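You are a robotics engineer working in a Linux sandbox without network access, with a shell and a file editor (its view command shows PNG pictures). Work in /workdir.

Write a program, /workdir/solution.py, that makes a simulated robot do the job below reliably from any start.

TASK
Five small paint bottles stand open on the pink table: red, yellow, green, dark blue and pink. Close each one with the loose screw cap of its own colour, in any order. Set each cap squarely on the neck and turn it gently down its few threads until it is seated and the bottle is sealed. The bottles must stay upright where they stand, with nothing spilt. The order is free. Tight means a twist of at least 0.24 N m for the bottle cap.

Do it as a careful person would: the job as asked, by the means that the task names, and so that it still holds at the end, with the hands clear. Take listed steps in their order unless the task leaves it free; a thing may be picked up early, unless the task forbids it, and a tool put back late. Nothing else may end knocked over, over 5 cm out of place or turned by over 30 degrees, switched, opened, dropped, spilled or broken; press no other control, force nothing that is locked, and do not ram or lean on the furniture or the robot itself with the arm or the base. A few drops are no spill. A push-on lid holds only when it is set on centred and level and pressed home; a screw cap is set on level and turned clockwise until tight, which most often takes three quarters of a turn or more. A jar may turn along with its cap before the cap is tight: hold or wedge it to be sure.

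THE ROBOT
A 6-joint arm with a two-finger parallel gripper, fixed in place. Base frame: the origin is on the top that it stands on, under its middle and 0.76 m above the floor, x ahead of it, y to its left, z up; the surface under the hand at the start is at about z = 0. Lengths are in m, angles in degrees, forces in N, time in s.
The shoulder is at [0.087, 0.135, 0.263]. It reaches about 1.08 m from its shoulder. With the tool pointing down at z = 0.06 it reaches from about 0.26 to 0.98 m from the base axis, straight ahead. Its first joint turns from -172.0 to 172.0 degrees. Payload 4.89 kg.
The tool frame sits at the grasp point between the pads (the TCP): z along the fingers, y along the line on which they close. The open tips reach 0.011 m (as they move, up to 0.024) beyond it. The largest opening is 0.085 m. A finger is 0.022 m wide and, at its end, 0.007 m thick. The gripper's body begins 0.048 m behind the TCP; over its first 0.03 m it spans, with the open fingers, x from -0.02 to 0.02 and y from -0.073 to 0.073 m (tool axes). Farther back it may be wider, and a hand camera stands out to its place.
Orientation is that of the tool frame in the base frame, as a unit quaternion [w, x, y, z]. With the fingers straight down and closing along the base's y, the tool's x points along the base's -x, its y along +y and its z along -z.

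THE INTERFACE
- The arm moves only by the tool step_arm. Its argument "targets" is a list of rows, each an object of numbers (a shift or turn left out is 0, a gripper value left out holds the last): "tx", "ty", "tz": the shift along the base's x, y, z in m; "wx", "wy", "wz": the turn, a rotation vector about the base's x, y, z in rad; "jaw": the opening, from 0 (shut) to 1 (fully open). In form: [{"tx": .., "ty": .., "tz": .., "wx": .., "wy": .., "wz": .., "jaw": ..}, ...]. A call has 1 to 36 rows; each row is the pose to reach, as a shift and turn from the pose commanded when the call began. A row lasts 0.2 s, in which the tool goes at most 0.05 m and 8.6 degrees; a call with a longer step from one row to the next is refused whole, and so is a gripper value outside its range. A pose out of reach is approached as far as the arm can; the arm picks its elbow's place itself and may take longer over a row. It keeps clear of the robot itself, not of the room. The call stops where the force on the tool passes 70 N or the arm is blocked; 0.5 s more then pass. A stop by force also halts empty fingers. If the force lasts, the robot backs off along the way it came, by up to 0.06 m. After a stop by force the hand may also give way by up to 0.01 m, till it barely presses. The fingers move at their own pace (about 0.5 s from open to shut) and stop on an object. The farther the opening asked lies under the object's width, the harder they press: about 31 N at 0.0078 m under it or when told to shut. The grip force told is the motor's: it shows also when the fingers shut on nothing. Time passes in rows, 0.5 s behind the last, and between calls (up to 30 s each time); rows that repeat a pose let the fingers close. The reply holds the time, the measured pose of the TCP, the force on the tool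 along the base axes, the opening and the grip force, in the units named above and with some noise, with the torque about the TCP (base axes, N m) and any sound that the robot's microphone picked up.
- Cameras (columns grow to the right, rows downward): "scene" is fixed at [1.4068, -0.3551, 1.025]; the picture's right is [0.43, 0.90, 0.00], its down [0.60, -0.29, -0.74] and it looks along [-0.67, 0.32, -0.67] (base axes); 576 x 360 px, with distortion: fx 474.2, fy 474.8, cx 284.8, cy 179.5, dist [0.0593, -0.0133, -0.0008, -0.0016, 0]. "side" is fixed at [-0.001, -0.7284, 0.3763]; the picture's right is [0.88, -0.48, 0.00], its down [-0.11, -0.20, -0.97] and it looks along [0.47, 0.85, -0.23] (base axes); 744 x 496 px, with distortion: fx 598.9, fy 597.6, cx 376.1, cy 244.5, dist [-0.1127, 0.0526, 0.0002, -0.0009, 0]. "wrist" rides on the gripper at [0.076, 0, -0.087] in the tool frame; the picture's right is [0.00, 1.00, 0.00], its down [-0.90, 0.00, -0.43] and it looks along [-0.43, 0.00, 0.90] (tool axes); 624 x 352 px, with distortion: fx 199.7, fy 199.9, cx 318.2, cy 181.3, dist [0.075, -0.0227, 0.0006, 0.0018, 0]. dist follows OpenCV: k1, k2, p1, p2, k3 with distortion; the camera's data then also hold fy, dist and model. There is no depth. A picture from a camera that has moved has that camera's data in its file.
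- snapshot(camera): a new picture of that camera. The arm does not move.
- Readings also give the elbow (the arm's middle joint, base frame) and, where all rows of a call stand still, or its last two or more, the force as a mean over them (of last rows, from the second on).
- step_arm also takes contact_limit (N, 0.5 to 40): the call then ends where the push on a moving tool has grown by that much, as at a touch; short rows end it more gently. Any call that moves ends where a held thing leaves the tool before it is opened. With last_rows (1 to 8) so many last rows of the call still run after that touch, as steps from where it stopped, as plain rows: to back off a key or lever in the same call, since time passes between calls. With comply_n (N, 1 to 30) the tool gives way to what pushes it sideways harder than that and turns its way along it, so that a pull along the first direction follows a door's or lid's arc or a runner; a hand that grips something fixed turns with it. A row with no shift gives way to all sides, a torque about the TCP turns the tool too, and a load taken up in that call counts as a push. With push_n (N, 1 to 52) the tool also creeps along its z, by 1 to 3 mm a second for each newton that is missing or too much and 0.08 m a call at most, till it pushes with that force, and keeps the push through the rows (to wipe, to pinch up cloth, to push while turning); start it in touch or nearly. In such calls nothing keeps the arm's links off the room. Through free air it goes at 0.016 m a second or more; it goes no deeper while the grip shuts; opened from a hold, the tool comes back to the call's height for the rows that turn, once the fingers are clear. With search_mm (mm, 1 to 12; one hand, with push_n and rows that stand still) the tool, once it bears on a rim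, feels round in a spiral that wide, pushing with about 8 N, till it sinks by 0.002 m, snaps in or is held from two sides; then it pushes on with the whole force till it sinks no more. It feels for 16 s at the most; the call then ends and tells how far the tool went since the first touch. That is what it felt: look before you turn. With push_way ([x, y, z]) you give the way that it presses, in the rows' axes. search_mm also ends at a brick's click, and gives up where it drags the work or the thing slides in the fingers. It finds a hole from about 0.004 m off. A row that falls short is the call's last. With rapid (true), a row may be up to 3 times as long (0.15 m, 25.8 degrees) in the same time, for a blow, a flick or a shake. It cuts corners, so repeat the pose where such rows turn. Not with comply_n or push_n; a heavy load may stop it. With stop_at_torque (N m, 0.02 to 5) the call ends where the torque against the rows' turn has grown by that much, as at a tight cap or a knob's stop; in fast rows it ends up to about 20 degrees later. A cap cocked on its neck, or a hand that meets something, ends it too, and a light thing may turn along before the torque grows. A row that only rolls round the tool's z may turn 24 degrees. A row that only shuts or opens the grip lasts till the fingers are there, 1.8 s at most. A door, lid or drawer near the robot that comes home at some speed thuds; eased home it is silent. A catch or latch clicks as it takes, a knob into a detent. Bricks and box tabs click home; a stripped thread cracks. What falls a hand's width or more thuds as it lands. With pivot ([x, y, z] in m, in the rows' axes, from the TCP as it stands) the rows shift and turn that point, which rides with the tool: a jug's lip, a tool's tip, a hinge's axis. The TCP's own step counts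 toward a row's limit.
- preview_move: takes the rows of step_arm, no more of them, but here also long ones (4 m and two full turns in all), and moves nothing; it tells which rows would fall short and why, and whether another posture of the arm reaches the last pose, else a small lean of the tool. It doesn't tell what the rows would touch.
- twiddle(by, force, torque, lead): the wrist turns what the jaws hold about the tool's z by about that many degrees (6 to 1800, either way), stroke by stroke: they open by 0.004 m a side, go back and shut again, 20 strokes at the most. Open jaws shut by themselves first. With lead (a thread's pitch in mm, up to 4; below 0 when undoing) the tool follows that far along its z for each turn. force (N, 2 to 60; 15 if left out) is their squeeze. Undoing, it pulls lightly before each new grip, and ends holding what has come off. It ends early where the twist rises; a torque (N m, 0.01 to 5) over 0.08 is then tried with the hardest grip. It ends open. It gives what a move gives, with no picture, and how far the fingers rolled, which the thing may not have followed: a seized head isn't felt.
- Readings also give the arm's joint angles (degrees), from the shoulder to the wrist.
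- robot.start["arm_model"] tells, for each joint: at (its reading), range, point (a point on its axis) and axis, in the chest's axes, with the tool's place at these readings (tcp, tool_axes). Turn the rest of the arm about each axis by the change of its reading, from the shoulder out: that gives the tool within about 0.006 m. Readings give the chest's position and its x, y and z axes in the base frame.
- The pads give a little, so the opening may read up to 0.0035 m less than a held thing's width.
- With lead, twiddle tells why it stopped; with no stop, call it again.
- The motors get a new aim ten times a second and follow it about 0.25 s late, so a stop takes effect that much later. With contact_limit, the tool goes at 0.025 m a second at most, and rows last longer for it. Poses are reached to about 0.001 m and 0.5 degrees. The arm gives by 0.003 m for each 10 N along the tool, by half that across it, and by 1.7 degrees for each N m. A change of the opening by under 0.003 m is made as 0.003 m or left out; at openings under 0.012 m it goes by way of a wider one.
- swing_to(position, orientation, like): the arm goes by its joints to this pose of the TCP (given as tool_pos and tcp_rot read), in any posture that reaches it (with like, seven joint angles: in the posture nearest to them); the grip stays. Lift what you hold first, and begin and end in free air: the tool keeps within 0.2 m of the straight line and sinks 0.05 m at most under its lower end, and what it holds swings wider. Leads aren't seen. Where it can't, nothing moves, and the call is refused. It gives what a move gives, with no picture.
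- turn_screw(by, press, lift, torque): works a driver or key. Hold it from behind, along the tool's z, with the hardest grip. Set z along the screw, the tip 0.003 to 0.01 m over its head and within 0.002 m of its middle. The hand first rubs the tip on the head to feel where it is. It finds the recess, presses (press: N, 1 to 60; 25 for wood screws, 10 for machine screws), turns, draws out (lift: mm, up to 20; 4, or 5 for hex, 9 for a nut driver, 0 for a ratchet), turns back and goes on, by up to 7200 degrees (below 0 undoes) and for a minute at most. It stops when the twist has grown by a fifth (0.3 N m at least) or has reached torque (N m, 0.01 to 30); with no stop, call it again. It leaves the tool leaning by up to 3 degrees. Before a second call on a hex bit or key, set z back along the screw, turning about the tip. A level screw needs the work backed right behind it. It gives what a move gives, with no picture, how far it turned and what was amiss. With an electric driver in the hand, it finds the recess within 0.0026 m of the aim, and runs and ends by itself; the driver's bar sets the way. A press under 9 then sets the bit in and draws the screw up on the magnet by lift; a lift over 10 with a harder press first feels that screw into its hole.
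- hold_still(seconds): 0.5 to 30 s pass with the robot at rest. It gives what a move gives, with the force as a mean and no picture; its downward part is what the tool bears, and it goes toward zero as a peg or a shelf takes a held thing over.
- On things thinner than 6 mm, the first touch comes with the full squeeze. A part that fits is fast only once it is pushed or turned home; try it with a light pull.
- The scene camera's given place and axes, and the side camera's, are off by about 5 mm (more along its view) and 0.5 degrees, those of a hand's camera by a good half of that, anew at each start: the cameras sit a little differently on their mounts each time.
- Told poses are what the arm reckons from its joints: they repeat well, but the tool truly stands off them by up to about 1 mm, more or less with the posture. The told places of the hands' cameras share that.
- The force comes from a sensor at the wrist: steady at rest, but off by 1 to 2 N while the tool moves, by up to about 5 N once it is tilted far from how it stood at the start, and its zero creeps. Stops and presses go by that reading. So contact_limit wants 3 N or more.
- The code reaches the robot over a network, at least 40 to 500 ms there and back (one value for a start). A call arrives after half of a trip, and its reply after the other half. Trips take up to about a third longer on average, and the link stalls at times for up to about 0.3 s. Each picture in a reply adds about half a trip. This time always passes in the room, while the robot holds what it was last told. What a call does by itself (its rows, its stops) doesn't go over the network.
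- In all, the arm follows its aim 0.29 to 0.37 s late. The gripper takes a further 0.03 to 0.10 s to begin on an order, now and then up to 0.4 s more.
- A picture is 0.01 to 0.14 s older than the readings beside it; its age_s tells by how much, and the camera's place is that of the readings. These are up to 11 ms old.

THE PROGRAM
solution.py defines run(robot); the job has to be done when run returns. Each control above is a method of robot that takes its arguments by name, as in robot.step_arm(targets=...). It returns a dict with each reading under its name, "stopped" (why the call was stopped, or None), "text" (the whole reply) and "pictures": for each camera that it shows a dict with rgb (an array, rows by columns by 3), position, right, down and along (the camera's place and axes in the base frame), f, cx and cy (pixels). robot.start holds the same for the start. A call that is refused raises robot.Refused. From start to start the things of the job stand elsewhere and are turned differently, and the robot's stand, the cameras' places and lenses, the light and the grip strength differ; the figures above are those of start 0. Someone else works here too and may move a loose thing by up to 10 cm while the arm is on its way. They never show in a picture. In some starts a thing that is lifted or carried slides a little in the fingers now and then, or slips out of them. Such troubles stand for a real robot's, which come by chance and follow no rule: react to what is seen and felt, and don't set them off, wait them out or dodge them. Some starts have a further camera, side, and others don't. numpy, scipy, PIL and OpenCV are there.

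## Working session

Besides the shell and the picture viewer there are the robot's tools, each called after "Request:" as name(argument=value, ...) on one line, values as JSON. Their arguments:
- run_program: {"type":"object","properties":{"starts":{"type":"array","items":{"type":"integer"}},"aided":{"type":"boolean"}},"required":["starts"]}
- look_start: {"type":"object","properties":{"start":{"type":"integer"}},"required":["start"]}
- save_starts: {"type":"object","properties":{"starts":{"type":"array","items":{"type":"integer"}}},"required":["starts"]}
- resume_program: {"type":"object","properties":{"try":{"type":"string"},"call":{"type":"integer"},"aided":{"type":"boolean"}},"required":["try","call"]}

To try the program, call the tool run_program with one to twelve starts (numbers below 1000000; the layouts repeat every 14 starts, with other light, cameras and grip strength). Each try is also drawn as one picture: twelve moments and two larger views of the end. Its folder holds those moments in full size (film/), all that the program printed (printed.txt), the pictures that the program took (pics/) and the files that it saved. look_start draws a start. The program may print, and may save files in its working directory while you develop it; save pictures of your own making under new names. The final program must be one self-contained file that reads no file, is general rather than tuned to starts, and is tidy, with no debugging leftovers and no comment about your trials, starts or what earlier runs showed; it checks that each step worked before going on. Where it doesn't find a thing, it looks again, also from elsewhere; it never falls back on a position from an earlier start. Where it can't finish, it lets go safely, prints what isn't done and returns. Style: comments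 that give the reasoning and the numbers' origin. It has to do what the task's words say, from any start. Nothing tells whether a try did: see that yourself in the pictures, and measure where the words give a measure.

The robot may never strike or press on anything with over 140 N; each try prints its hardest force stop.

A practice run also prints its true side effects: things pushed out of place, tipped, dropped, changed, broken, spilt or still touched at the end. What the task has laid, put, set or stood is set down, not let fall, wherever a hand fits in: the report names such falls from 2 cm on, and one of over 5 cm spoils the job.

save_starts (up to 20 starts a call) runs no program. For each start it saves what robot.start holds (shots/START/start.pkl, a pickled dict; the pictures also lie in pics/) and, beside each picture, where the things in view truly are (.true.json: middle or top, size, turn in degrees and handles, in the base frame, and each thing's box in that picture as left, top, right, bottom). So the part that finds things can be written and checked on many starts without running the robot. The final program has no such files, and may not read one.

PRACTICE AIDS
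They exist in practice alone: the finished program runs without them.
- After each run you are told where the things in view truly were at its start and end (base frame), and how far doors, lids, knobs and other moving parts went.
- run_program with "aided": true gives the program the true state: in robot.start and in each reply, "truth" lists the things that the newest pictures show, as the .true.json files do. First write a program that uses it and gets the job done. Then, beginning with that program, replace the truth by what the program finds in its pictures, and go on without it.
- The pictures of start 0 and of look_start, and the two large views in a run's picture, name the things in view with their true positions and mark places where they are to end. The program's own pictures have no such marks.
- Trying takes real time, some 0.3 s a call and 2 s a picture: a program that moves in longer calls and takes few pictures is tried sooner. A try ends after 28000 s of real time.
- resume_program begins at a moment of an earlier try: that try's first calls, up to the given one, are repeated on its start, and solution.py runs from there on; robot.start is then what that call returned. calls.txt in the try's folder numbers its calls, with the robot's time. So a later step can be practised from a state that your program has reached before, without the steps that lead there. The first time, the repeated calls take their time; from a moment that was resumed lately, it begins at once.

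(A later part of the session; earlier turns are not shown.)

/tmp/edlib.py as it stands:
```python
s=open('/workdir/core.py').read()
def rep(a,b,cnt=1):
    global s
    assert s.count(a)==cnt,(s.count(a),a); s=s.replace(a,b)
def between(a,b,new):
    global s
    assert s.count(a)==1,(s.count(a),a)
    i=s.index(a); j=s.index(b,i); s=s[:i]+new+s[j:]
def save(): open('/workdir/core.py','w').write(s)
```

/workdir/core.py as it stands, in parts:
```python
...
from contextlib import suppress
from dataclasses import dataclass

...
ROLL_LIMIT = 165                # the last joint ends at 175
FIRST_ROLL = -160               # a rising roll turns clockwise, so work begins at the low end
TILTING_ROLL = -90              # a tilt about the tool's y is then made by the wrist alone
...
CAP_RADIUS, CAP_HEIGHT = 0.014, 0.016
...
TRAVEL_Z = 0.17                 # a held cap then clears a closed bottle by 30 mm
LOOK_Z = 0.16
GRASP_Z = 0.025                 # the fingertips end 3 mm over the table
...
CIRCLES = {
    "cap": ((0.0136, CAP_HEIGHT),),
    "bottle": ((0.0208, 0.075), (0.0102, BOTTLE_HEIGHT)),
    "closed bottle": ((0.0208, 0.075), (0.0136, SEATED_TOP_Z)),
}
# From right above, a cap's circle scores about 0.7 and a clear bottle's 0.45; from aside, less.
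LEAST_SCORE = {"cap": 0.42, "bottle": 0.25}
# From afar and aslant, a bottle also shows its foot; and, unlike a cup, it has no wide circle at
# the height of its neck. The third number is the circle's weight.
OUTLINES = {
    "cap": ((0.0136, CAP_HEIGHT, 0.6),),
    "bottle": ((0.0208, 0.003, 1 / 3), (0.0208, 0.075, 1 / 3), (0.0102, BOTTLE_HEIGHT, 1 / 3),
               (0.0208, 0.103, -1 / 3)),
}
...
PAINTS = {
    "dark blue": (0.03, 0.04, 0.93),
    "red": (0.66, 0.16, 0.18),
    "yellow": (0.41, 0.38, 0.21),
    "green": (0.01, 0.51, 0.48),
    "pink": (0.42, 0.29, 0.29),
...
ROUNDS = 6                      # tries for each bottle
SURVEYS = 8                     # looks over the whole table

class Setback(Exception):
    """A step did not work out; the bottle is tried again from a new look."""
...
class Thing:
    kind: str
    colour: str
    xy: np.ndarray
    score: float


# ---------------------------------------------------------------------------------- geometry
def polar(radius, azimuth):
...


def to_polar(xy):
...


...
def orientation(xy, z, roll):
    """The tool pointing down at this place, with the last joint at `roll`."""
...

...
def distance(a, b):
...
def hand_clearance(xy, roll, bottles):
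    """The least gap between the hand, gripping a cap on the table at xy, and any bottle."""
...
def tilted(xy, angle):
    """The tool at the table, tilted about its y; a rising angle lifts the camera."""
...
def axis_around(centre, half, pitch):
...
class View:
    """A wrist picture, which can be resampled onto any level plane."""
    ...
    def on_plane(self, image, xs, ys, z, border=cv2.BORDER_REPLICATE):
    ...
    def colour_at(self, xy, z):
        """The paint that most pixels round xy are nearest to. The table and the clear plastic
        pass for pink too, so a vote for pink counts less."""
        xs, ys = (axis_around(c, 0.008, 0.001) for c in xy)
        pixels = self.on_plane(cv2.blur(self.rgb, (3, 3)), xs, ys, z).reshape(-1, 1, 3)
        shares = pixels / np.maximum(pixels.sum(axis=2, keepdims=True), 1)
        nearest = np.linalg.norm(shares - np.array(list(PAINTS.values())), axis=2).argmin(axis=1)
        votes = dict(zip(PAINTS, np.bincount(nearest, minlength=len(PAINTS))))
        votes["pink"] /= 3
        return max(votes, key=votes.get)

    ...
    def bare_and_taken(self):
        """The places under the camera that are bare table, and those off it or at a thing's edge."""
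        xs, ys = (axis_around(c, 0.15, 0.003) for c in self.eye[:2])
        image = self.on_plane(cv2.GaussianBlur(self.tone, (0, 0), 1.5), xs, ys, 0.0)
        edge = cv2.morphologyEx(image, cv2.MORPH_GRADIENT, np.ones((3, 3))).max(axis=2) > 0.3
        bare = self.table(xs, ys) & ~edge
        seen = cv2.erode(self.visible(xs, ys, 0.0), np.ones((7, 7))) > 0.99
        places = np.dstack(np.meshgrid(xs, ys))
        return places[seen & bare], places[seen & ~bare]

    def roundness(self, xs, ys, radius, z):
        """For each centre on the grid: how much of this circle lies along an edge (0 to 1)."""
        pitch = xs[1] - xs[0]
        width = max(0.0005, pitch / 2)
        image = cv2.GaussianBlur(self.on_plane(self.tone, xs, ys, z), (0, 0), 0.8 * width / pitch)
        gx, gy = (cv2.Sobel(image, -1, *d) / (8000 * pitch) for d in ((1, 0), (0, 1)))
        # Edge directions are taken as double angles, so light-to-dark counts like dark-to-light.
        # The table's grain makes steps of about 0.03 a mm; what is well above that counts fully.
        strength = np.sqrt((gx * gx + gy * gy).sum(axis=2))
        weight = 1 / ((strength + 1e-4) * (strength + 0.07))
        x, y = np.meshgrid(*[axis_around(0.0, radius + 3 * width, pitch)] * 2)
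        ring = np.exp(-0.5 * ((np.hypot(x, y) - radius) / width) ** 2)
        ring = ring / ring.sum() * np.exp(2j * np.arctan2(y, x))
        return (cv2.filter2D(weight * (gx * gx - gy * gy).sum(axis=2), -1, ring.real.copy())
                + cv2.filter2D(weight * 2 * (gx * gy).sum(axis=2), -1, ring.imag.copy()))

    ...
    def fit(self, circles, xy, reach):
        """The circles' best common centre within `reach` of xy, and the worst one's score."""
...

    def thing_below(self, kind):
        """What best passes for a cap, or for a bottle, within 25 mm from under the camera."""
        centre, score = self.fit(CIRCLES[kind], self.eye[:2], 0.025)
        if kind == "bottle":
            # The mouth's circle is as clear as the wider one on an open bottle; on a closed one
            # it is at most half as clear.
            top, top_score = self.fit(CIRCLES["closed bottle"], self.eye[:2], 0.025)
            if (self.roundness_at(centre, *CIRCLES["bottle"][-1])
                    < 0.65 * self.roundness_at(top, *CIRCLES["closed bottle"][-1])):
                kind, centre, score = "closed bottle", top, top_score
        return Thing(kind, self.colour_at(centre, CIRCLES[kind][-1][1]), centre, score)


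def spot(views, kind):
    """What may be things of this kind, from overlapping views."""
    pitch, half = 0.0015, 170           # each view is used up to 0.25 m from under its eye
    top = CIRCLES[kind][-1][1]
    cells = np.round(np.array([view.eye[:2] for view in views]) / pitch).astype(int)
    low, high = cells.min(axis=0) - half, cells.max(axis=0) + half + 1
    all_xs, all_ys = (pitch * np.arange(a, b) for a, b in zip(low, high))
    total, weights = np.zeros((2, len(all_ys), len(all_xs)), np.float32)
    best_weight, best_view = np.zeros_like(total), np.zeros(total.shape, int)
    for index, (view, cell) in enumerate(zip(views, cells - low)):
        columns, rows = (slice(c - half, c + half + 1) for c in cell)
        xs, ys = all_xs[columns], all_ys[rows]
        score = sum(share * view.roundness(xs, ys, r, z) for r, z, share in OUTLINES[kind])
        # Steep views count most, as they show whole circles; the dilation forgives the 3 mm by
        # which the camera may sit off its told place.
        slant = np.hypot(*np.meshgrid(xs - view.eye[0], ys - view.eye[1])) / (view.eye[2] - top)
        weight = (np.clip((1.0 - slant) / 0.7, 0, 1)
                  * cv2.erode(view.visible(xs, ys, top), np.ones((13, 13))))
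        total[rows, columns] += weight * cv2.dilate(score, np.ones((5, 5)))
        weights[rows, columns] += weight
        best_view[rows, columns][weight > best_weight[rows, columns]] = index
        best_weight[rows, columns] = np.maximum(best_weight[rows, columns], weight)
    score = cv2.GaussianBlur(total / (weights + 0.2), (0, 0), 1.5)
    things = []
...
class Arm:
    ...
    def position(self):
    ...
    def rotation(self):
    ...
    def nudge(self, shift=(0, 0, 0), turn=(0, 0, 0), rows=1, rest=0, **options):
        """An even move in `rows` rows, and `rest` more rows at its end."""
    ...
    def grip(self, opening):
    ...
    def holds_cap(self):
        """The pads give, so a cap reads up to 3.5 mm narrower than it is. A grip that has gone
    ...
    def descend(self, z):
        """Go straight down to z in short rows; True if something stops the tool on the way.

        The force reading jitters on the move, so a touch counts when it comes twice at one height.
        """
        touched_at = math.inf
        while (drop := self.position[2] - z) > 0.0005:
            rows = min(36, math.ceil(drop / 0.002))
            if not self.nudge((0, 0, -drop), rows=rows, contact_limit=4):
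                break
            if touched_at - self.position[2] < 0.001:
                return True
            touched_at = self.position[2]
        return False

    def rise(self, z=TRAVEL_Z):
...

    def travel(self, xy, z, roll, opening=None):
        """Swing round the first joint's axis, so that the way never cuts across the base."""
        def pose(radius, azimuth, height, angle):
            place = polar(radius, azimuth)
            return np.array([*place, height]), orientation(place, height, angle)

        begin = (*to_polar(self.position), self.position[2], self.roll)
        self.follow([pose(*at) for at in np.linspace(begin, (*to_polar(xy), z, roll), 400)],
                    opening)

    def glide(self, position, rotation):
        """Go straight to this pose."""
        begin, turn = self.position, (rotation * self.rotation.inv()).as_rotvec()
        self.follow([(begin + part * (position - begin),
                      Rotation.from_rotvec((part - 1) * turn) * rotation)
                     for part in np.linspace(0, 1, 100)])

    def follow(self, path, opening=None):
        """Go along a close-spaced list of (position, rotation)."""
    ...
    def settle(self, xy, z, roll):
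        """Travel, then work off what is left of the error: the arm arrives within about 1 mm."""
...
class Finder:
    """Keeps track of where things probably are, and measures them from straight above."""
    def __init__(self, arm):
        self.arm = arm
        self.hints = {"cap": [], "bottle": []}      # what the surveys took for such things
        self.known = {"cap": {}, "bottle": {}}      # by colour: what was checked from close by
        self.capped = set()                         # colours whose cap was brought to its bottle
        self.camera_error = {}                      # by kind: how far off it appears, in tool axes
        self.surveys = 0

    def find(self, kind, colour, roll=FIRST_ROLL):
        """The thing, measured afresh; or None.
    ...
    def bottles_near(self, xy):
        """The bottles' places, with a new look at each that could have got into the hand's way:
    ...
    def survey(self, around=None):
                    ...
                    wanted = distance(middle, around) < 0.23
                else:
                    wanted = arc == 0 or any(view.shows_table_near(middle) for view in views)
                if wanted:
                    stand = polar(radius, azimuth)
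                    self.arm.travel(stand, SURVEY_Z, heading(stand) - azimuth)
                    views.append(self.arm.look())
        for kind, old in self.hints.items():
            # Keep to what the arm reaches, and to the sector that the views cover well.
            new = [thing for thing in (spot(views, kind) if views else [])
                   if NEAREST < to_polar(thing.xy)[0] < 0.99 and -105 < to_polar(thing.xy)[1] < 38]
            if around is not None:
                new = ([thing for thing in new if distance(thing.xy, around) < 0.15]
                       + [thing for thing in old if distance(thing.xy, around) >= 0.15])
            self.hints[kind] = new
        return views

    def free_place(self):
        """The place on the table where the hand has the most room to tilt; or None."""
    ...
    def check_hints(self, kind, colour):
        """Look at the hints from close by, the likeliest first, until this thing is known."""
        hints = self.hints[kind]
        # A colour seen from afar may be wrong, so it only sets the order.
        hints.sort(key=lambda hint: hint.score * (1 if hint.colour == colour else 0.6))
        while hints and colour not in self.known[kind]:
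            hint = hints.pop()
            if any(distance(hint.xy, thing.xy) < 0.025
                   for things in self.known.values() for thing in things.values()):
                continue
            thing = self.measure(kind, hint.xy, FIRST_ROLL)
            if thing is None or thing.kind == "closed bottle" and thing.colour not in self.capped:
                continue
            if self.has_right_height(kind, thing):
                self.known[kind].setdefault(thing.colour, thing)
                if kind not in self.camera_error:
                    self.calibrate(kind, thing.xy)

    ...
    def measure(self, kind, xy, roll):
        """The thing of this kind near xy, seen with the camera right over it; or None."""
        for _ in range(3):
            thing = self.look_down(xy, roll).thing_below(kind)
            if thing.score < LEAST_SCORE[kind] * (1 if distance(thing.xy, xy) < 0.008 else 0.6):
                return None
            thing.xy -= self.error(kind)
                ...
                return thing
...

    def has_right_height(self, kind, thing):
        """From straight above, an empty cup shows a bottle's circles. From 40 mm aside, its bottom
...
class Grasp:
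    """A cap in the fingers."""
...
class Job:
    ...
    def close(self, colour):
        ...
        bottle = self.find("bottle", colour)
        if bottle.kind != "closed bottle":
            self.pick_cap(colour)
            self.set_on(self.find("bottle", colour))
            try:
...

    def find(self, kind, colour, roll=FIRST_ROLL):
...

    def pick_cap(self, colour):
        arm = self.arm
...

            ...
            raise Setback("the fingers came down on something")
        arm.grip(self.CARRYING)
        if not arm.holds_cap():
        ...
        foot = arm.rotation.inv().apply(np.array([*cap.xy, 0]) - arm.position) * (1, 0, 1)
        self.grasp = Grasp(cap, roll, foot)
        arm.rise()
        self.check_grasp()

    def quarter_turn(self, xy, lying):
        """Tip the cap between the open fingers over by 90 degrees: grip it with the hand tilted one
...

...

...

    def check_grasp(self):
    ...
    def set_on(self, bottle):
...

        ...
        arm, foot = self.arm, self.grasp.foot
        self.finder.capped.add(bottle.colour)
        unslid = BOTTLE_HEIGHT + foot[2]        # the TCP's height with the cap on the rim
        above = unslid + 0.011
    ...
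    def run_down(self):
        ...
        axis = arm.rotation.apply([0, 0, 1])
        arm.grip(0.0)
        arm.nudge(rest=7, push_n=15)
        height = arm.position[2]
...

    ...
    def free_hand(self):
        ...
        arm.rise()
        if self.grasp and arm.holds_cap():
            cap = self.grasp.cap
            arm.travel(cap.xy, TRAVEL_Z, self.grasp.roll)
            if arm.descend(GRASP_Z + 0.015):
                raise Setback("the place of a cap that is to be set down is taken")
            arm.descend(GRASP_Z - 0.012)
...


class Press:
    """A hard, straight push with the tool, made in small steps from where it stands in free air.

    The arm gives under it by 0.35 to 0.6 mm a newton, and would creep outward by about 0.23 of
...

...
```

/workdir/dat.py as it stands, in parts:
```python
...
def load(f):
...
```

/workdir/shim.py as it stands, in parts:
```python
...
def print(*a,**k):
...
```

View /tmp/m.png

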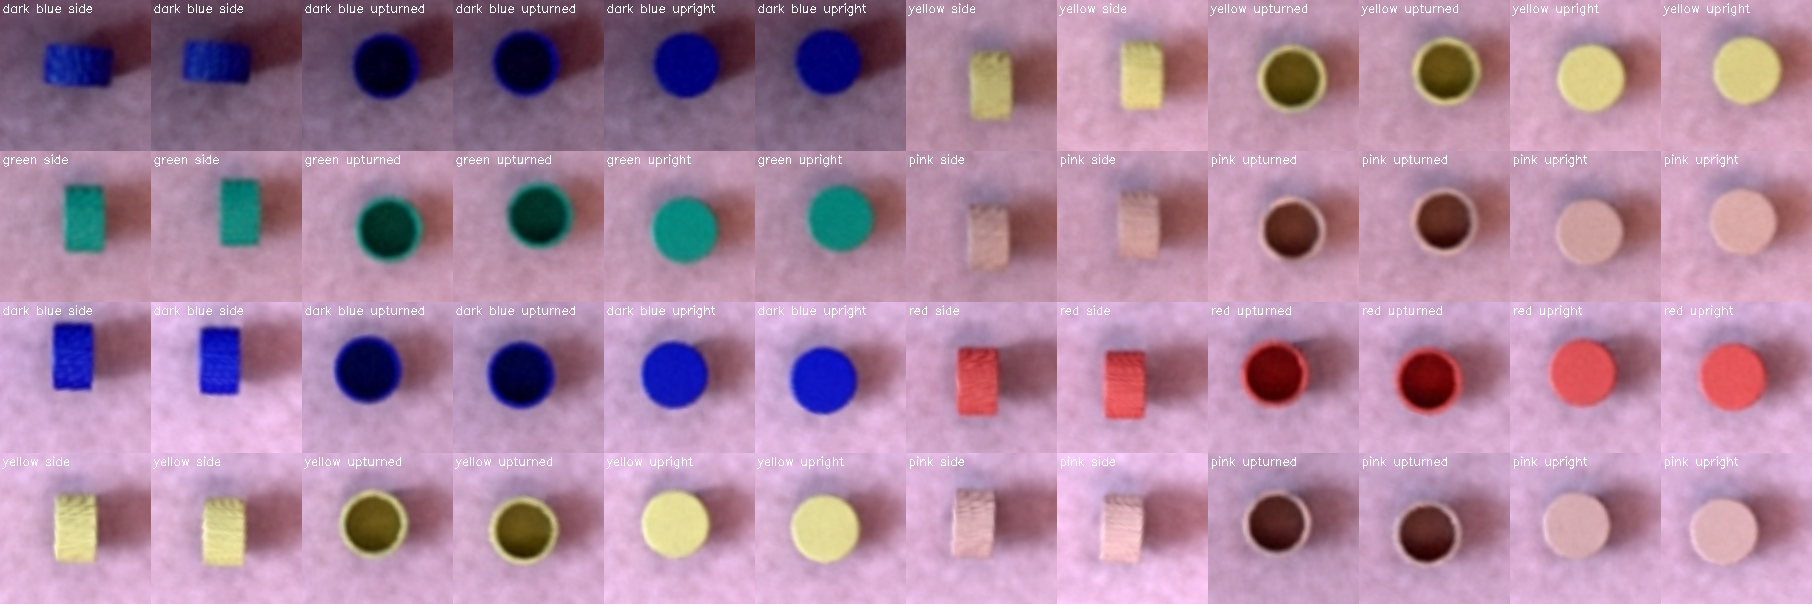

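```bash
cd /workdir && cat > /tmp/ed.py <<'E'
exec(open('/tmp/edlib.py').read())
between('''    def travel(self, xy, z, roll, opening=None):''','''    def glide(self''','''    def travel(self, xy, z, roll, opening=None):
        """Go there upright. The way is straight, which keeps a carried cap over the table, except
        that it bends round the base."""
        least = min(to_polar(self.position)[0], to_polar(xy)[0], 0.35)
        path = []
        for *place, height, angle in np.linspace((*self.position, self.roll), (*xy, z, roll), 600):
            radius, azimuth = to_polar(place)
            place = polar(max(radius, least), azimuth)
            path.append((np.array([*place, height]), orientation(place, height, angle)))
        self.follow(path, opening)

''')
between('''    def roundness(self, xs''','''        pitch = xs[1] - xs[0]''','''    def match(self, xs, ys, radius, z, axis=None):
        """For each centre on the grid: how much of this circle lies along an edge (0 to 1). With
        the direction of an axis (rad), it is the oblong of a cap on its side instead."""
''')
between('''        x, y = np.meshgrid(*[axis_around(0.0, radius + 3 * width''','''        return (cv2.filter2D''','''        x, y = np.meshgrid(*[axis_around(0.0, radius + 0.002 + 3 * width, pitch)] * 2)
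        off, normal = np.hypot(x, y) - radius, np.arctan2(y, x)
        if axis is not None:
            turned = (x + 1j * y) * np.exp(-1j * axis)
            ends, sides = np.abs(turned.real) - CAP_HEIGHT / 2, np.abs(turned.imag) - radius
            off, normal = np.maximum(ends, sides), axis + (sides > ends) * math.pi / 2
        ring = np.exp(-0.5 * (off / width) ** 2)
        ring = ring / ring.sum() * np.exp(2j * normal)
''')
s=s.replace('roundness','match')
save()
E
python3 /tmp/ed.py && cat > /tmp/v7.py <<'E'
import sys,pickle,re,numpy as np,cv2
sys.path.insert(0,'/workdir')
from core import *
for run in sys.argv[1:]:
    P=pickle.load(open('/workdir/runs/%s/pics.pkl'%run,'rb'))
    for l in open('/workdir/runs/%s/log.txt'%run):
        m=re.match(r'DATA (.*) (\d+) \[',l)
        if m: last=m
        m=re.match(r'SURV (.*) (\d+) (\d+) \[',l)
        if m:
            v=View(P[int(last[2])-1]['pic']); e=v.eye[:2]
            c,sc=v.fit(CIRCLES['cap'],e,0.025)
            inner=[v.match_at(c,r,0.016) for r in (0.0105,0.011,0.0115)]
            ob=[(*v.fit([(0.0138,0.018,a)],e,0.025),np.degrees(a)) for a in np.radians(range(0,180,10))]
            b=max(ob,key=lambda o:o[1]); cc=b[0] if 'side' in m[1] else c
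            V=[View(p['pic']) for p in P[int(m[2])-1:int(m[3])]]
            H=[h for h in spot(V,'cap') if distance(h.xy,cc)<0.025]
            print(run[-2:],'%-18s'%m[1],'circ %.2f inner'%sc,np.round(inner,2),'obl %.2f %3.0f'%(b[1],b[2]),v.colour_at(cc,0.016),'| hints',['%s %.2f %.0fmm'%(h.colour,h.score,1e3*distance(h.xy,cc)) for h in H])
E
python3 /tmp/v7.py 025_start67 026_start73 028_start68 028_start76
```

```text
67 pink side          circ 0.25 inner [-0.04 -0.01  0.  ] obl 0.60  50 pink | hints ['pink 0.17 23mm']
67 pink upturned      circ 0.52 inner [0.79 0.82 0.8 ] obl 0.27  50 red | hints ['red 0.29 1mm']
67 pink upright       circ 0.62 inner [0.16 0.25 0.36] obl 0.30 100 pink | hints ['pink 0.23 1mm']
73 dark blue side     circ 0.38 inner [0.01 0.06 0.14] obl 0.73  20 dark blue | hints ['dark blue 0.30 6mm']
73 dark blue upturned circ 0.84 inner [0.69 0.78 0.83] obl 0.32  10 dark blue | hints ['dark blue 0.43 7mm']
73 dark blue upright  circ 0.84 inner [0.34 0.54 0.7 ] obl 0.31 130 dark blue | hints ['dark blue 0.41 7mm']
68 dark blue side     circ 0.34 inner [0.19 0.19 0.2 ] obl 0.62  90 dark blue | hints ['dark blue 0.27 6mm']
68 dark blue upturned circ 0.82 inner [0.75 0.79 0.82] obl 0.35 130 dark blue | hints ['dark blue 0.39 7mm']
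68 dark blue upright  circ 0.80 inner [0.38 0.59 0.75] obl 0.31 130 dark blue | hints ['dark blue 0.37 7mm']
68 yellow side        circ 0.32 inner [0.14 0.18 0.22] obl 0.53   0 yellow | hints ['yellow 0.16 6mm']
68 yellow upturned    circ 0.61 inner [0.87 0.86 0.82] obl 0.30   0 yellow | hints ['yellow 0.26 6mm']
68 yellow upright     circ 0.69 inner [0.21 0.33 0.45] obl 0.27   0 yellow | hints ['yellow 0.28 6mm']
68 green side         circ 0.39 inner [0.11 0.2  0.29] obl 0.68   0 green | hints ['green 0.28 6mm']
68 green upturned     circ 0.78 inner [0.85 0.87 0.88] obl 0.29   0 green | hints ['green 0.38 7mm']
68 green upright      circ 0.77 inner [0.64 0.74 0.8 ] obl 0.28  80 green | hints ['green 0.36 6mm']
68 pink side          circ 0.33 inner [0.14 0.17 0.2 ] obl 0.39   0 pink | hints []
68 pink upturned      circ 0.49 inner [0.87 0.87 0.82] obl 0.29  90 red | hints ['pink 0.25 5mm']
68 pink upright       circ 0.53 inner [0.17 0.26 0.36] obl 0.25   0 pink | hints ['pink 0.20 7mm']
76 dark blue side     circ 0.37 inner [0.16 0.21 0.27] obl 0.74   0 dark blue | hints ['dark blue 0.32 5mm']
76 dark blue upturned circ 0.86 inner [0.71 0.8  0.85] obl 0.30  30 dark blue | hints ['dark blue 0.43 5mm']
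76 dark blue upright  circ 0.84 inner [0.43 0.6  0.73] obl 0.28 120 dark blue | hints ['dark blue 0.41 6mm']
76 red side           circ 0.32 inner [0.13 0.17 0.23] obl 0.63   0 red | hints ['red 0.24 6mm']
76 red upturned       circ 0.70 inner [0.84 0.87 0.86] obl 0.28  80 red | hints ['red 0.37 6mm']
76 red upright        circ 0.67 inner [0.26 0.41 0.53] obl 0.26 110 red | hints ['red 0.32 6mm']
76 yellow side        circ 0.35 inner [0.21 0.25 0.28] obl 0.54   0 yellow | hints ['yellow 0.18 5mm']
76 yellow upturned    circ 0.62 inner [0.85 0.87 0.85] obl 0.30 100 yellow | hints ['yellow 0.29 6mm']
76 yellow upright     circ 0.70 inner [0.21 0.32 0.43] obl 0.27 110 yellow | hints ['yellow 0.29 5mm']
76 pink side          circ 0.29 inner [0.17 0.19 0.24] obl 0.43   0 pink | hints []
76 pink upturned      circ 0.51 inner [0.53 0.54 0.58] obl 0.30 100 red | hints ['pink 0.24 6mm']
76 pink upright       circ 0.58 inner [0.17 0.23 0.32] obl 0.26 160 pink | hints ['pink 0.18 5mm']
```

```bash
cd /workdir && cat > /tmp/ed.py <<'E'
exec(open('/tmp/edlib.py').read())
between('''    def colour_at(self, xy, z):''','''        shares = pixels''','''    def is_hollow(self, xy):
        """An upturned cap's inside is about half as bright as its 2.5 mm wide rim."""
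        xs, ys = (axis_around(c, CAP_RADIUS, 0.0005) for c in xy)
        image = self.on_plane(self.rgb, xs, ys, CAP_HEIGHT)
        radius = np.hypot(*np.meshgrid(xs - xy[0], ys - xy[1]))
        inside, rim = (image[(a <= radius) & (radius < b)].mean(axis=0)
                       for a, b in ((0, 0.007), (0.011, 0.0125)))
        self.ratio = inside.max() / rim[inside.argmax()]
        return inside.max() < 0.78 * rim[inside.argmax()]

    def colour_at(self, xy, z, hollow=False):
        """The paint that most pixels round xy are nearest to. The table and the clear plastic
        pass for pink too, so a vote for pink counts less. The light in a hollow has been
        reflected twice, which squares its colour."""
        xs, ys = (axis_around(c, 0.008, 0.001) for c in xy)
        image = cv2.blur(self.tone if hollow else self.rgb, (3, 3))
        pixels = self.on_plane(image, xs, ys, z).reshape(-1, 1, 3)
''')
save()
E
python3 /tmp/ed.py && cat > /tmp/v8.py <<'E'
import sys,pickle,re,numpy as np,cv2,time,collections
sys.path.insert(0,'/workdir')
import core
from core import *
R=collections.defaultdict(list)
for run in ['025_start67','026_start73','028_start68','028_start76']:
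    P=pickle.load(open('/workdir/runs/%s/pics.pkl'%run,'rb'))
    for l in open('/workdir/runs/%s/log.txt'%run):
        m=re.match(r'DATA (.*) (\d+) \[',l)
        if m and 'side' not in m[1]:
            v=View(P[int(m[2])-1]['pic']); c,sc=v.fit(CIRCLES['cap'],v.eye[:2],0.025); h=v.is_hollow(c)
            R[m[1]].append('%.2f%s'%(v.ratio,'' if m[1].startswith(v.colour_at(c,0.016,h)) else '!'+v.colour_at(c,0.016,h)))
for k in sorted(R,key=lambda k:k.split()[-1]): print(k,*R[k])
import glob
R=collections.defaultdict(list)
for d in sorted(glob.glob('/workdir/runs/020*')):
    P=pickle.load(open(d+'/pics.pkl','rb')); n=0
    for l in open(d+'/log.txt'):
        m=re.match(r'\d+ \S* SNAP (\d+)',l)
        if m: n=int(m[1])
        m=re.match(r'   below cap (.*) \[(.*)\] (\S+)',l)
        if m and float(m[3])>0.45:
            v=View(P[n-1]['pic']); c=np.array(m[2].split(),float)
            if distance(c,v.eye)<0.009:
                h=v.is_hollow(c); R[m[1]].append(round(float(v.ratio),2))
                if v.ratio<0.85: print(d[-2:],n,m[1],c,'%.2f'%v.ratio,v.colour_at(c,0.016,True),end='; ')
print()
for k,v in R.items(): v=np.array(v); print(k,len(v),v[v>0.75].min(),np.median(v))
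E
python3 /tmp/v8.py | cut -c1-1500
```

```text
pink upright 0.97 0.98 1.00 1.00 0.99 0.99
dark blue upright 1.07 1.07 1.10 1.10 1.10 1.10
yellow upright 1.00 1.00 0.99 0.99
green upright 1.06 1.06
red upright 1.05 1.06
pink upturned 0.53 0.52!red 0.54 0.53 0.57 0.66
dark blue upturned 0.44 0.48 0.36 0.35 0.53 0.52
yellow upturned 0.55 0.56 0.60 0.56
green upturned 0.47 0.48
red upturned 0.63 0.63
69 101 yellow [ 0.6927 -0.2062] 0.58 yellow; 69 104 yellow [ 0.6927 -0.2065] 0.65 yellow; 69 107 yellow [ 0.6926 -0.2068] 0.63 yellow; 69 109 yellow [ 0.6928 -0.2067] 0.65 yellow; 69 112 yellow [ 0.6929 -0.2065] 0.61 yellow; 69 114 yellow [ 0.693  -0.2065] 0.60 yellow; 69 117 yellow [ 0.6934 -0.2063] 0.58 yellow; 69 119 yellow [ 0.6941 -0.2062] 0.57 yellow; 69 122 yellow [ 0.6944 -0.2063] 0.63 yellow; 69 124 yellow [ 0.6943 -0.2061] 0.62 yellow; 71 97 green [0.5823 0.0123] 0.37 green; 71 101 green [0.5795 0.0121] 0.37 green; 71 104 green [0.5828 0.0129] 0.36 green; 71 107 green [0.5796 0.0127] 0.35 green; 71 110 green [0.5825 0.0134] 0.38 green; 71 113 green [0.5795 0.0126] 0.36 green; 71 116 green [0.5822 0.0133] 0.36 green; 71 119 green [0.5789 0.013 ] 0.38 green; 71 122 green [0.5818 0.0135] 0.37 green; 71 125 green [0.5787 0.0134] 0.34 green; 
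dark blue 69 1.06 1.1
red 38 1.0 1.04
yellow 40 0.97 0.975
green 38 1.01 1.04
pink 26 0.97 0.98
```

```bash
cd /workdir && cat > /tmp/v9.py <<'E'
import sys,pickle,re,numpy as np,cv2,time,collections
sys.path.insert(0,'/workdir')
import core
from core import *
for run in ['025_start67','028_start68','028_start76']:
    P=pickle.load(open('/workdir/runs/%s/pics.pkl'%run,'rb'))
    for l in open('/workdir/runs/%s/log.txt'%run):
        m=re.match(r'DATA (.*) (\d+) \[',l)
        if m and m[1] in('pink upturned','red upturned'):
            v=View(P[int(m[2])-1]['pic']); c,sc=v.fit(CIRCLES['cap'],v.eye[:2],0.025)
            xs, ys = (axis_around(q, 0.008, 0.001) for q in c)
            px=v.on_plane(cv2.blur(v.tone,(3,3)),xs,ys,0.016).reshape(-1,1,3); sh=px/px.sum(axis=2,keepdims=True)
            print(m[1],np.median(sh[:,0],axis=0).round(2),np.bincount(np.linalg.norm(sh-np.array(list(PAINTS.values())),axis=2).argmin(axis=1),minlength=5))
        m=re.match(r'SURV (.*) (\d+) (\d+) \[(.*)\]',l)
        if m and 'side' in m[1]:
            V=[View(p['pic']) for p in P[int(m[2])-1:int(m[3])]]; pl=np.array(m[4].split(),float)
            class W(View):
                def match(s,xs,ys,r,z,axis=None): return np.max([View.match(s,xs,ys,0.0138,0.018,a) for a in np.radians(np.arange(0,180,22.5))],axis=0)
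            for v in V: v.__class__=W
            t=time.time(); H=sorted(spot(V,'cap'),key=lambda h:-h.score)
            print(run[-2:],m[1],len(V),'%.1fs'%(time.time()-t),len(H),' '.join('%s%s%.2f'%('*' if distance(h.xy,pl)<0.022 else '',h.colour[0],h.score) for h in H[:25]))
E
python3 /tmp/v9.py
```

```text
67 pink side 6 1.4s 5 *p0.19 g0.17 r0.16 r0.16 p0.16
pink upturned [0.51 0.26 0.23] [  0  39   0   0 250]
pink upturned [0.5  0.26 0.23] [  0  87   0   0 202]
68 dark blue side 5 1.0s 3 *d0.28 g0.18 r0.17
68 yellow side 5 1.0s 2 *y0.20 d0.16
68 green side 5 1.0s 2 *g0.29 p0.17
68 pink side 5 1.0s 2 p0.16 g0.16
pink upturned [0.44 0.3  0.26] [  0   0   0   0 289]
pink upturned [0.44 0.3  0.26] [  0  13   0   0 276]
76 dark blue side 6 1.3s 2 *d0.31 g0.17
76 red side 6 1.2s 1 *r0.25
red upturned [0.67 0.15 0.18] [  0 281   0   0   8]
red upturned [0.66 0.15 0.19] [  0 281   0   0   8]
76 yellow side 6 1.3s 2 *y0.21 d0.16
76 pink side 6 1.3s 3 *p0.18 p0.17 r0.17
pink upturned [0.43 0.29 0.28] [  0   0   0   0 289]
pink upturned [0.42 0.29 0.28] [  0  10   0   0 279]
```

```bash
cd /workdir && cat > /tmp/ed.py <<'E'
exec(open('/tmp/edlib.py').read())
rep('''        self.ratio = inside.max() / rim[inside.argmax()]
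        return inside.max() < 0.78 * rim[inside.argmax()]''','''        return inside.max() < 0.8 * rim[inside.argmax()]''')
rep('''"""An upturned cap's inside is about half as bright as its 2.5 mm wide rim."""''','''"""An upturned cap's inside has at most 2/3 of the brightness of its 2.5 mm wide rim."""''')
rep('''        votes["pink"] /= 3
''','''        votes["pink"] /= 1 if hollow else 3
''')
between('''# From right above, a cap's circle''','''# From afar''','''# A cap that has fallen on its side shows an oblong: (radius, height, direction of its axis).
OBLONGS = [(0.0138, 0.018, math.radians(axis)) for axis in range(0, 180, 10)]
# From right above, a cap's circle scores about 0.7, its oblong 0.4 or more, and a clear bottle
# 0.45; from aside, less.
LEAST_SCORE = {"cap": 0.42, "upturned cap": 0.42, "lying cap": 0.35,
               "bottle": 0.25, "closed bottle": 0.25}
''')
rep('''    xy: np.ndarray
    score: float
''','''    xy: np.ndarray
    score: float
    axis: float = None      # the direction (rad) of a lying cap's axis
''')
between('''    def thing_below(self, kind):''','''    pitch, half = 0.0015''','''    def thing_below(self, kind):
        """What best passes for a cap, or for a bottle, within 25 mm from under the camera."""
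        return self.cap_below() if kind == "cap" else self.bottle_below()

    def cap_below(self):
        centre, score = self.fit(CIRCLES["cap"], self.eye[:2], 0.025)
        if score < 0.5:
            fits = {oblong: self.fit([oblong], self.eye[:2], 0.025) for oblong in OBLONGS}
            oblong = max(fits, key=lambda key: fits[key][1])
            if fits[oblong][1] > score:
                centre, score = fits[oblong]
                return Thing("lying cap", self.colour_at(centre, oblong[1]), centre, score, oblong[2])
        hollow = self.is_hollow(centre)
        return Thing("upturned cap" if hollow else "cap",
                     self.colour_at(centre, CAP_HEIGHT, hollow), centre, score)

    def bottle_below(self):
        kind = "bottle"
        centre, score = self.fit(CIRCLES[kind], self.eye[:2], 0.025)
        # The mouth's circle is as clear as the wider one on an open bottle; on a closed one it is
        # at most half as clear.
        top, top_score = self.fit(CIRCLES["closed bottle"], self.eye[:2], 0.025)
        if (self.match_at(centre, *CIRCLES["bottle"][-1])
                < 0.65 * self.match_at(top, *CIRCLES["closed bottle"][-1])):
            kind, centre, score = "closed bottle", top, top_score
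        return Thing(kind, self.colour_at(centre, CIRCLES[kind][-1][1]), centre, score)


def spot(views, kind, oblongs=()):
    """What may be things of this kind, or show one of these oblongs, from overlapping views."""
''')
rep('''for r, z, share in OUTLINES[kind])
''','''for r, z, share in OUTLINES[kind])
        for oblong in oblongs:
            score = np.maximum(score, 0.65 * view.match(xs, ys, *oblong))
''')
rep('''self.capped = set()                         # colours whose cap was brought to its bottle''','''self.handled = set()                        # colours whose cap the fingers have been at''')
rep('''            # Keep to what the arm reaches, and to the sector that the views cover well.
            new = [thing for thing in (spot(views, kind) if views else [])''','''            oblongs = OBLONGS[::2] if kind == "cap" and self.handled else ()
            # Keep to what the arm reaches, and to the sector that the views cover well.
            new = [thing for thing in (spot(views, kind, oblongs) if views else [])''')
rep('''            if thing is None or thing.kind == "closed bottle" and thing.colour not in self.capped:
                continue
            if self.has_right_height(kind, thing):''','''            # A closed bottle or a fallen cap can only be the robot's own doing.
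            if thing is None or thing.kind != kind and thing.colour not in self.handled:
                continue
            if thing.kind not in CIRCLES or self.has_right_height(kind, thing):''')
rep('''            if thing.score < LEAST_SCORE[kind] * (1 if distance(thing.xy, xy) < 0.008 else 0.6):''','''            from_aside = distance(thing.xy, xy) > 0.008
            if thing.score < LEAST_SCORE[thing.kind] * (0.6 if from_aside else 1):''')
rep('''        self.finder.capped.add(bottle.colour)
''','')
rep('''        if bottle.kind != "closed bottle":
            self.pick_cap(colour)
''','''        if bottle.kind != "closed bottle":
            self.pick_cap(self.upright_cap(colour))
''')
between('''    def pick_cap(self, colour):''','''        arm.grip(self.CARRYING)''','''    def upright_cap(self, colour):
        """The cap, stood up first if it has fallen over. From above it can't be told which end
        of a lying cap is the open one, so a first turn may leave it on its top."""
        for _ in range(3):
            cap = self.find("cap", colour)
            if cap.kind == "cap":
                return cap
            self.turn_over(cap)
        raise Setback("the cap could not be stood up")

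    def choose_roll(self, cap, bottles):
        """The roll with the most room for the hand. Room counts less where the fingers have met
        something before; and a lying cap has to be taken across its axis."""
        def merit(roll):
            untried = all(abs((roll - other + 90) % 180 - 90) > 40
                          for other in self.failed_rolls[cap.colour])
            return round(hand_clearance(cap.xy, roll, bottles), 3) * (1 if untried else 0.3)

        def fits(roll):
            x, y, _ = orientation(cap.xy, GRASP_Z, roll).apply([1, 0, 0])
            return cap.axis is None or abs(math.sin(math.atan2(y, x) - cap.axis)) < 0.1

        return max(filter(fits, range(FIRST_ROLL, ROLL_LIMIT, 5)), key=merit)

    def pick_cap(self, seen):
        arm, failed = self.arm, self.failed_rolls[seen.colour]
        bottles = self.finder.bottles_near(seen.xy)
        roll = self.choose_roll(seen, bottles)
        cap = self.find("cap", seen.colour, roll)
        if cap.kind != seen.kind or distance(cap.xy, seen.xy) > 0.012:
            raise Setback("the cap was moved")
        # Right beside a bottle, the cap is taken off centre: the pads reach 11 mm to each side.
        aside = np.clip(0.004 - hand_clearance(cap.xy, roll, bottles), 0, 0.009)
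        xy = cap.xy + orientation(cap.xy, GRASP_Z, roll).apply([aside, 0, 0])[:2]
        if hand_clearance(xy, roll, bottles) < 0.002:
            raise Setback("there is no room for the hand at the cap")
        del self.finder.known["cap"][cap.colour]    # taken or missed, it has to be found anew
        self.finder.handled.add(cap.colour)
        failed.append(roll)
        arm.travel(xy, LOOK_Z, roll, self.OPENING)
        if arm.descend(GRASP_Z + 0.02):
            raise Setback("something is in the way to the cap")
        arm.settle(xy, GRASP_Z + 0.02, roll)
        if arm.descend(GRASP_Z):
            raise Setback("the fingers came down on something")
''')
rep('''        self.grasp = Grasp(cap, roll, foot)
''','''        self.grasp = Grasp(cap, roll, foot)
''')
rep('''    def quarter_turn(self, xy, lying):''','''    def set_down(self, xy, roll):
        """Set the held cap on the table at xy; the open fingers stay round it."""
        arm, cap = self.arm, self.grasp.cap
        arm.travel(xy - orientation(xy, GRASP_Z, roll).apply(self.grasp.foot)[:2], TRAVEL_Z, roll)
        # The cap may have slid along the fingers, so the table is felt for.
        blocked = arm.descend(GRASP_Z - 0.012) and arm.position[2] > GRASP_Z + 0.015
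        self.check_grasp()
        if blocked:
            raise Setback("the place for the cap is taken")
        arm.grip(self.OPENING)
        self.grasp = None
        self.finder.known["cap"][cap.colour] = replace(cap, xy=xy)

    def turn_over(self, cap):
        """Take a fallen cap to a free place, and tip it over there till it stands on an end."""
        arm, place = self.arm, self.finder.free_place()
        if place is None:
            raise Setback("there is no room to turn the fallen cap over")
        self.pick_cap(cap)
        self.set_down(place, TILTING_ROLL)
        try:
            if cap.kind == "upturned cap":
                self.quarter_turn(place, lying=False)
            self.quarter_turn(place, lying=True)
        finally:
            arm.grip(self.OPENING)
            arm.rise()
            arm.glide(arm.position, tilted(place, 0))

    def quarter_turn(self, xy, lying):''')
between('''        if self.grasp and arm.holds_cap():
            cap =''','''

class Press''','''        if self.grasp and arm.holds_cap():
            self.set_down(self.grasp.cap.xy, self.grasp.roll)
            arm.rise()
        self.grasp = None
''')
rep('''        arm.grip(0.0)
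        arm.nudge(rest=7, push_n=15)''','''        off_centre = self.grasp.foot * (1, 0, 0)
        if np.linalg.norm(off_centre) > 0.002:
            arm.grip(self.OPENING)
            arm.nudge(arm.rotation.apply(off_centre), rows=2, rest=1)
        arm.grip(0.0)
        arm.nudge(rest=7, push_n=15)''')
rep("from dataclasses import dataclass","from dataclasses import dataclass, replace")
save()
E
python3 /tmp/ed.py && python3 -c "import core" && awk 'length>100{print FILENAME": "FNR}' core.py; sed -n '/^class Job/,/    def set_on/p' core.py
```

```text
core.py: 236
core.py: 299
class Job:
    OPENING = 0.05      # 11 mm of room on each side of a cap
    CARRYING = 0.0235   # about 18 N; fingers told to shut would fling a cap that slips out
    MOST_SLIDE = 0.007  # of a cap up the fingers; with more, their tips would meet the shoulder
    RUN_DOWN = 228      # the thread runs free for 240 degrees

    def __init__(self, robot):
        self.arm = Arm(robot)
        self.finder = Finder(self.arm)
        self.grasp = None
        self.failed_rolls = {colour: [] for colour in PAINTS}

    def close(self, colour):
        self.free_hand()
        bottle = self.find("bottle", colour)
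        if bottle.kind != "closed bottle":
            self.pick_cap(self.upright_cap(colour))
            self.set_on(self.find("bottle", colour))
            try:
                self.run_down()
            finally:
                self.let_go()   # once turned, the cap would lift the bottle
            bottle = self.find("bottle", colour)
        self.tighten(bottle)
        if self.find("bottle", colour).kind != "closed bottle":
            raise Setback("the bottle is not seen standing with its cap on")

    def find(self, kind, colour, roll=FIRST_ROLL):
        thing = self.finder.find(kind, colour, roll)
        if thing is None:
            raise Setback(f"the {kind} was not found")
        return thing

    def upright_cap(self, colour):
        """The cap, stood up first if it has fallen over. From above it can't be told which end
        of a lying cap is the open one, so a first turn may leave it on its top."""
        for _ in range(3):
            cap = self.find("cap", colour)
            if cap.kind == "cap":
                return cap
            self.turn_over(cap)
        raise Setback("the cap could not be stood up")

    def choose_roll(self, cap, bottles):
        """The roll with the most room for the hand. Room counts less where the fingers have met
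        something before; and a lying cap has to be taken across its axis."""
        def merit(roll):
            untried = all(abs((roll - other + 90) % 180 - 90) > 40
                          for other in self.failed_rolls[cap.colour])
            return round(hand_clearance(cap.xy, roll, bottles), 3) * (1 if untried else 0.3)

        def fits(roll):
            x, y, _ = orientation(cap.xy, GRASP_Z, roll).apply([1, 0, 0])
            return cap.axis is None or abs(math.sin(math.atan2(y, x) - cap.axis)) < 0.1

        return max(filter(fits, range(FIRST_ROLL, ROLL_LIMIT, 5)), key=merit)

    def pick_cap(self, seen):
        arm, failed = self.arm, self.failed_rolls[seen.colour]
        bottles = self.finder.bottles_near(seen.xy)
        roll = self.choose_roll(seen, bottles)
        cap = self.find("cap", seen.colour, roll)
        if cap.kind != seen.kind or distance(cap.xy, seen.xy) > 0.012:
            raise Setback("the cap was moved")
        # Right beside a bottle, the cap is taken off centre: the pads reach 11 mm to each side.
        aside = np.clip(0.004 - hand_clearance(cap.xy, roll, bottles), 0, 0.009)
        xy = cap.xy + orientation(cap.xy, GRASP_Z, roll).apply([aside, 0, 0])[:2]
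        if hand_clearance(xy, roll, bottles) < 0.002:
            raise Setback("there is no room for the hand at the cap")
        del self.finder.known["cap"][cap.colour]    # taken or missed, it has to be found anew
        self.finder.handled.add(cap.colour)
        failed.append(roll)
        arm.travel(xy, LOOK_Z, roll, self.OPENING)
        if arm.descend(GRASP_Z + 0.02):
            raise Setback("something is in the way to the cap")
        arm.settle(xy, GRASP_Z + 0.02, roll)
        if arm.descend(GRASP_Z):
            raise Setback("the fingers came down on something")
        arm.grip(self.CARRYING)
        if not arm.holds_cap():
            arm.grip(self.OPENING)
            raise Setback("the cap was missed")
        failed.pop()
        # The fingers have centred the cap along the tool's y.
        foot = arm.rotation.inv().apply(np.array([*cap.xy, 0]) - arm.position) * (1, 0, 1)
        self.grasp = Grasp(cap, roll, foot)
        arm.rise()
        self.check_grasp()

    def set_down(self, xy, roll):
        """Set the held cap on the table at xy; the open fingers stay round it."""
        arm, cap = self.arm, self.grasp.cap
        arm.travel(xy - orientation(xy, GRASP_Z, roll).apply(self.grasp.foot)[:2], TRAVEL_Z, roll)
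        # The cap may have slid along the fingers, so the table is felt for.
        blocked = arm.descend(GRASP_Z - 0.012) and arm.position[2] > GRASP_Z + 0.015
        self.check_grasp()
        if blocked:
            raise Setback("the place for the cap is taken")
        arm.grip(self.OPENING)
        self.grasp = None
        self.finder.known["cap"][cap.colour] = replace(cap, xy=xy)

    def turn_over(self, cap):
        """Take a fallen cap to a free place, and tip it over there till it stands on an end."""
        arm, place = self.arm, self.finder.free_place()
        if place is None:
            raise Setback("there is no room to turn the fallen cap over")
        self.pick_cap(cap)
        self.set_down(place, TILTING_ROLL)
        try:
            if cap.kind == "upturned cap":
                self.quarter_turn(place, lying=False)
            self.quarter_turn(place, lying=True)
        finally:
            arm.grip(self.OPENING)
            arm.rise()
            arm.glide(arm.position, tilted(place, 0))

    def quarter_turn(self, xy, lying):
        """Tip the cap between the open fingers over by 90 degrees: grip it with the hand tilted one
        way, and set it down with the hand tilted the other way."""
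        arm = self.arm
        # With the cap's middle here, at the pads' ends, their corners stay 3 mm over the table.
        middle = (0.004 if lying else -0.004, 0, 0.022)
        before, after = (CAP_RADIUS, CAP_HEIGHT / 2) if lying else (CAP_HEIGHT / 2, CAP_RADIUS)

        def tilt(angle, height, lift):
            """Swing over by way of a lift; True if the way down to this height is blocked."""
            rotation = tilted(xy, angle)
            position = np.array([*xy, height]) - rotation.apply(middle)
            arm.nudge((0, 0, lift), rows=3)
            arm.glide(position + (0, 0, lift), rotation)
            return arm.descend(position[2])

        if tilt(45, before, 0.008):
            raise Setback("the fingers came down on something")
        arm.grip(self.CARRYING)
        self.check_grasp()
        tilt(-45, after - 0.002, 0.018)
        arm.grip(self.OPENING)

    def check_grasp(self):
        if not self.arm.holds_cap():
            raise Setback("the cap slipped out")

    def touch_with_cap(self, lowest):
        """Lower the cap until it bears; gives the TCP's height."""
        touched = self.arm.descend(lowest)
        self.check_grasp()
        if not touched:
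            raise Setback("no bottle was felt under the cap")
        return self.arm.position[2]

    def set_on(self, bottle):
```

```bash
cd /workdir && cat > /tmp/ed.py <<'E'
exec(open('/tmp/edlib.py').read())
rep('''"""The places under the camera that are bare table, and those off it or at a thing's edge."""''','''"""The places under the camera that are bare table, and those off it or at some edge."""''')
rep('''            oblong = max(fits, key=lambda key: fits[key][1])
            if fits[oblong][1] > score:
                centre, score = fits[oblong]
                return Thing("lying cap", self.colour_at(centre, oblong[1]), centre, score, oblong[2])
''','''            (_, z, axis), (middle, best) = max(fits.items(), key=lambda item: item[1][1])
            if best > score:
                return Thing("lying cap", self.colour_at(middle, z), middle, best, axis)
''')
rep('''            if not self.nudge((0, 0, -drop), rows=rows, contact_limit=4):
                break
''','''            stopped = self.nudge((0, 0, -drop), rows=rows, contact_limit=4)
            if not stopped:
                break
            if "left the tool" in stopped:
                raise Setback("the cap slipped out")
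''')
rep("SURVEYS = 8                     #","SURVEYS = 14                    #")
save()
E
python3 /tmp/ed.py && cat > /tmp/exp3.py <<'E'

_job_run=run
def run(robot):
    job=Job(robot); arm=job.arm; F=job.finder
    place=F.free_place(); rng=np.random.default_rng(int(1e4*abs(robot.start['pictures']['scene']['position'][0])))
    for colour,state in zip(PAINTS,rng.permutation(['upturned','lying','lying','beside','beside upturned'])):
      try:
        cap=job.find('cap',colour); job.pick_cap(cap); target,roll=cap.xy,job.grasp.roll
        if state!='beside':
            job.set_down(place,-90); job.quarter_turn(place,False)
            if 'upturned' in state: job.quarter_turn(place,True)
            arm.rise(); arm.glide(arm.position,tilted(place,0))
            job.pick_cap(job.find('cap',colour))
        B=[b.xy for b in F.known['bottle'].values()]
        if 'beside' in state:
            b=F.find('bottle',colour).xy; best=None
            for r in rng.permutation(np.arange(-160,160,10)):
                x=orientation(b,GRASP_Z,r).apply([1,0,0])[:2]; t=b+0.046*x
                if hand_clearance(t,r,B)>0.004 and t[0]-t[1]<0.78 and to_polar(t)[0]>0.36 and to_polar(t)[0]<0.85 and all(distance(t,c.xy)>0.06 for c in F.known['cap'].values()): best=t,r,x
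            if best: target,roll,x=best
        job.set_down(target,int(roll))
        if 'beside' in state and best:
            # regrip off centre and shove it nearer
            arm.nudge((*(0.008*x),0),rows=2,rest=1); arm.grip(0.0235); arm.nudge((0,0,0.002),rest=1); arm.nudge((*(-0.008*x),0),rows=4,rest=1); arm.descend(GRASP_Z-0.005); arm.grip(0.05)
        arm.rise(); print('set up',colour,state,target)
      except Setback as e:
        print('setup',colour,e); arm.grip(0.05); job.grasp=None; arm.rise(); arm.glide(arm.position,orientation(arm.position,TRAVEL_Z,-90))
    robot.start=arm.state
    init=Finder.__init__
    def init2(s,a): init(s,a); s.handled=set(PAINTS)
    Finder.__init__=init2
    _job_run(robot)
E
cat core.py /tmp/exp3.py shim.py > solution.py; python3 -c "import ast;ast.parse(open('/workdir/solution.py').read())"; awk 'length>100{print FILENAME": "FNR}' core.py
```

```text
(no output)
```

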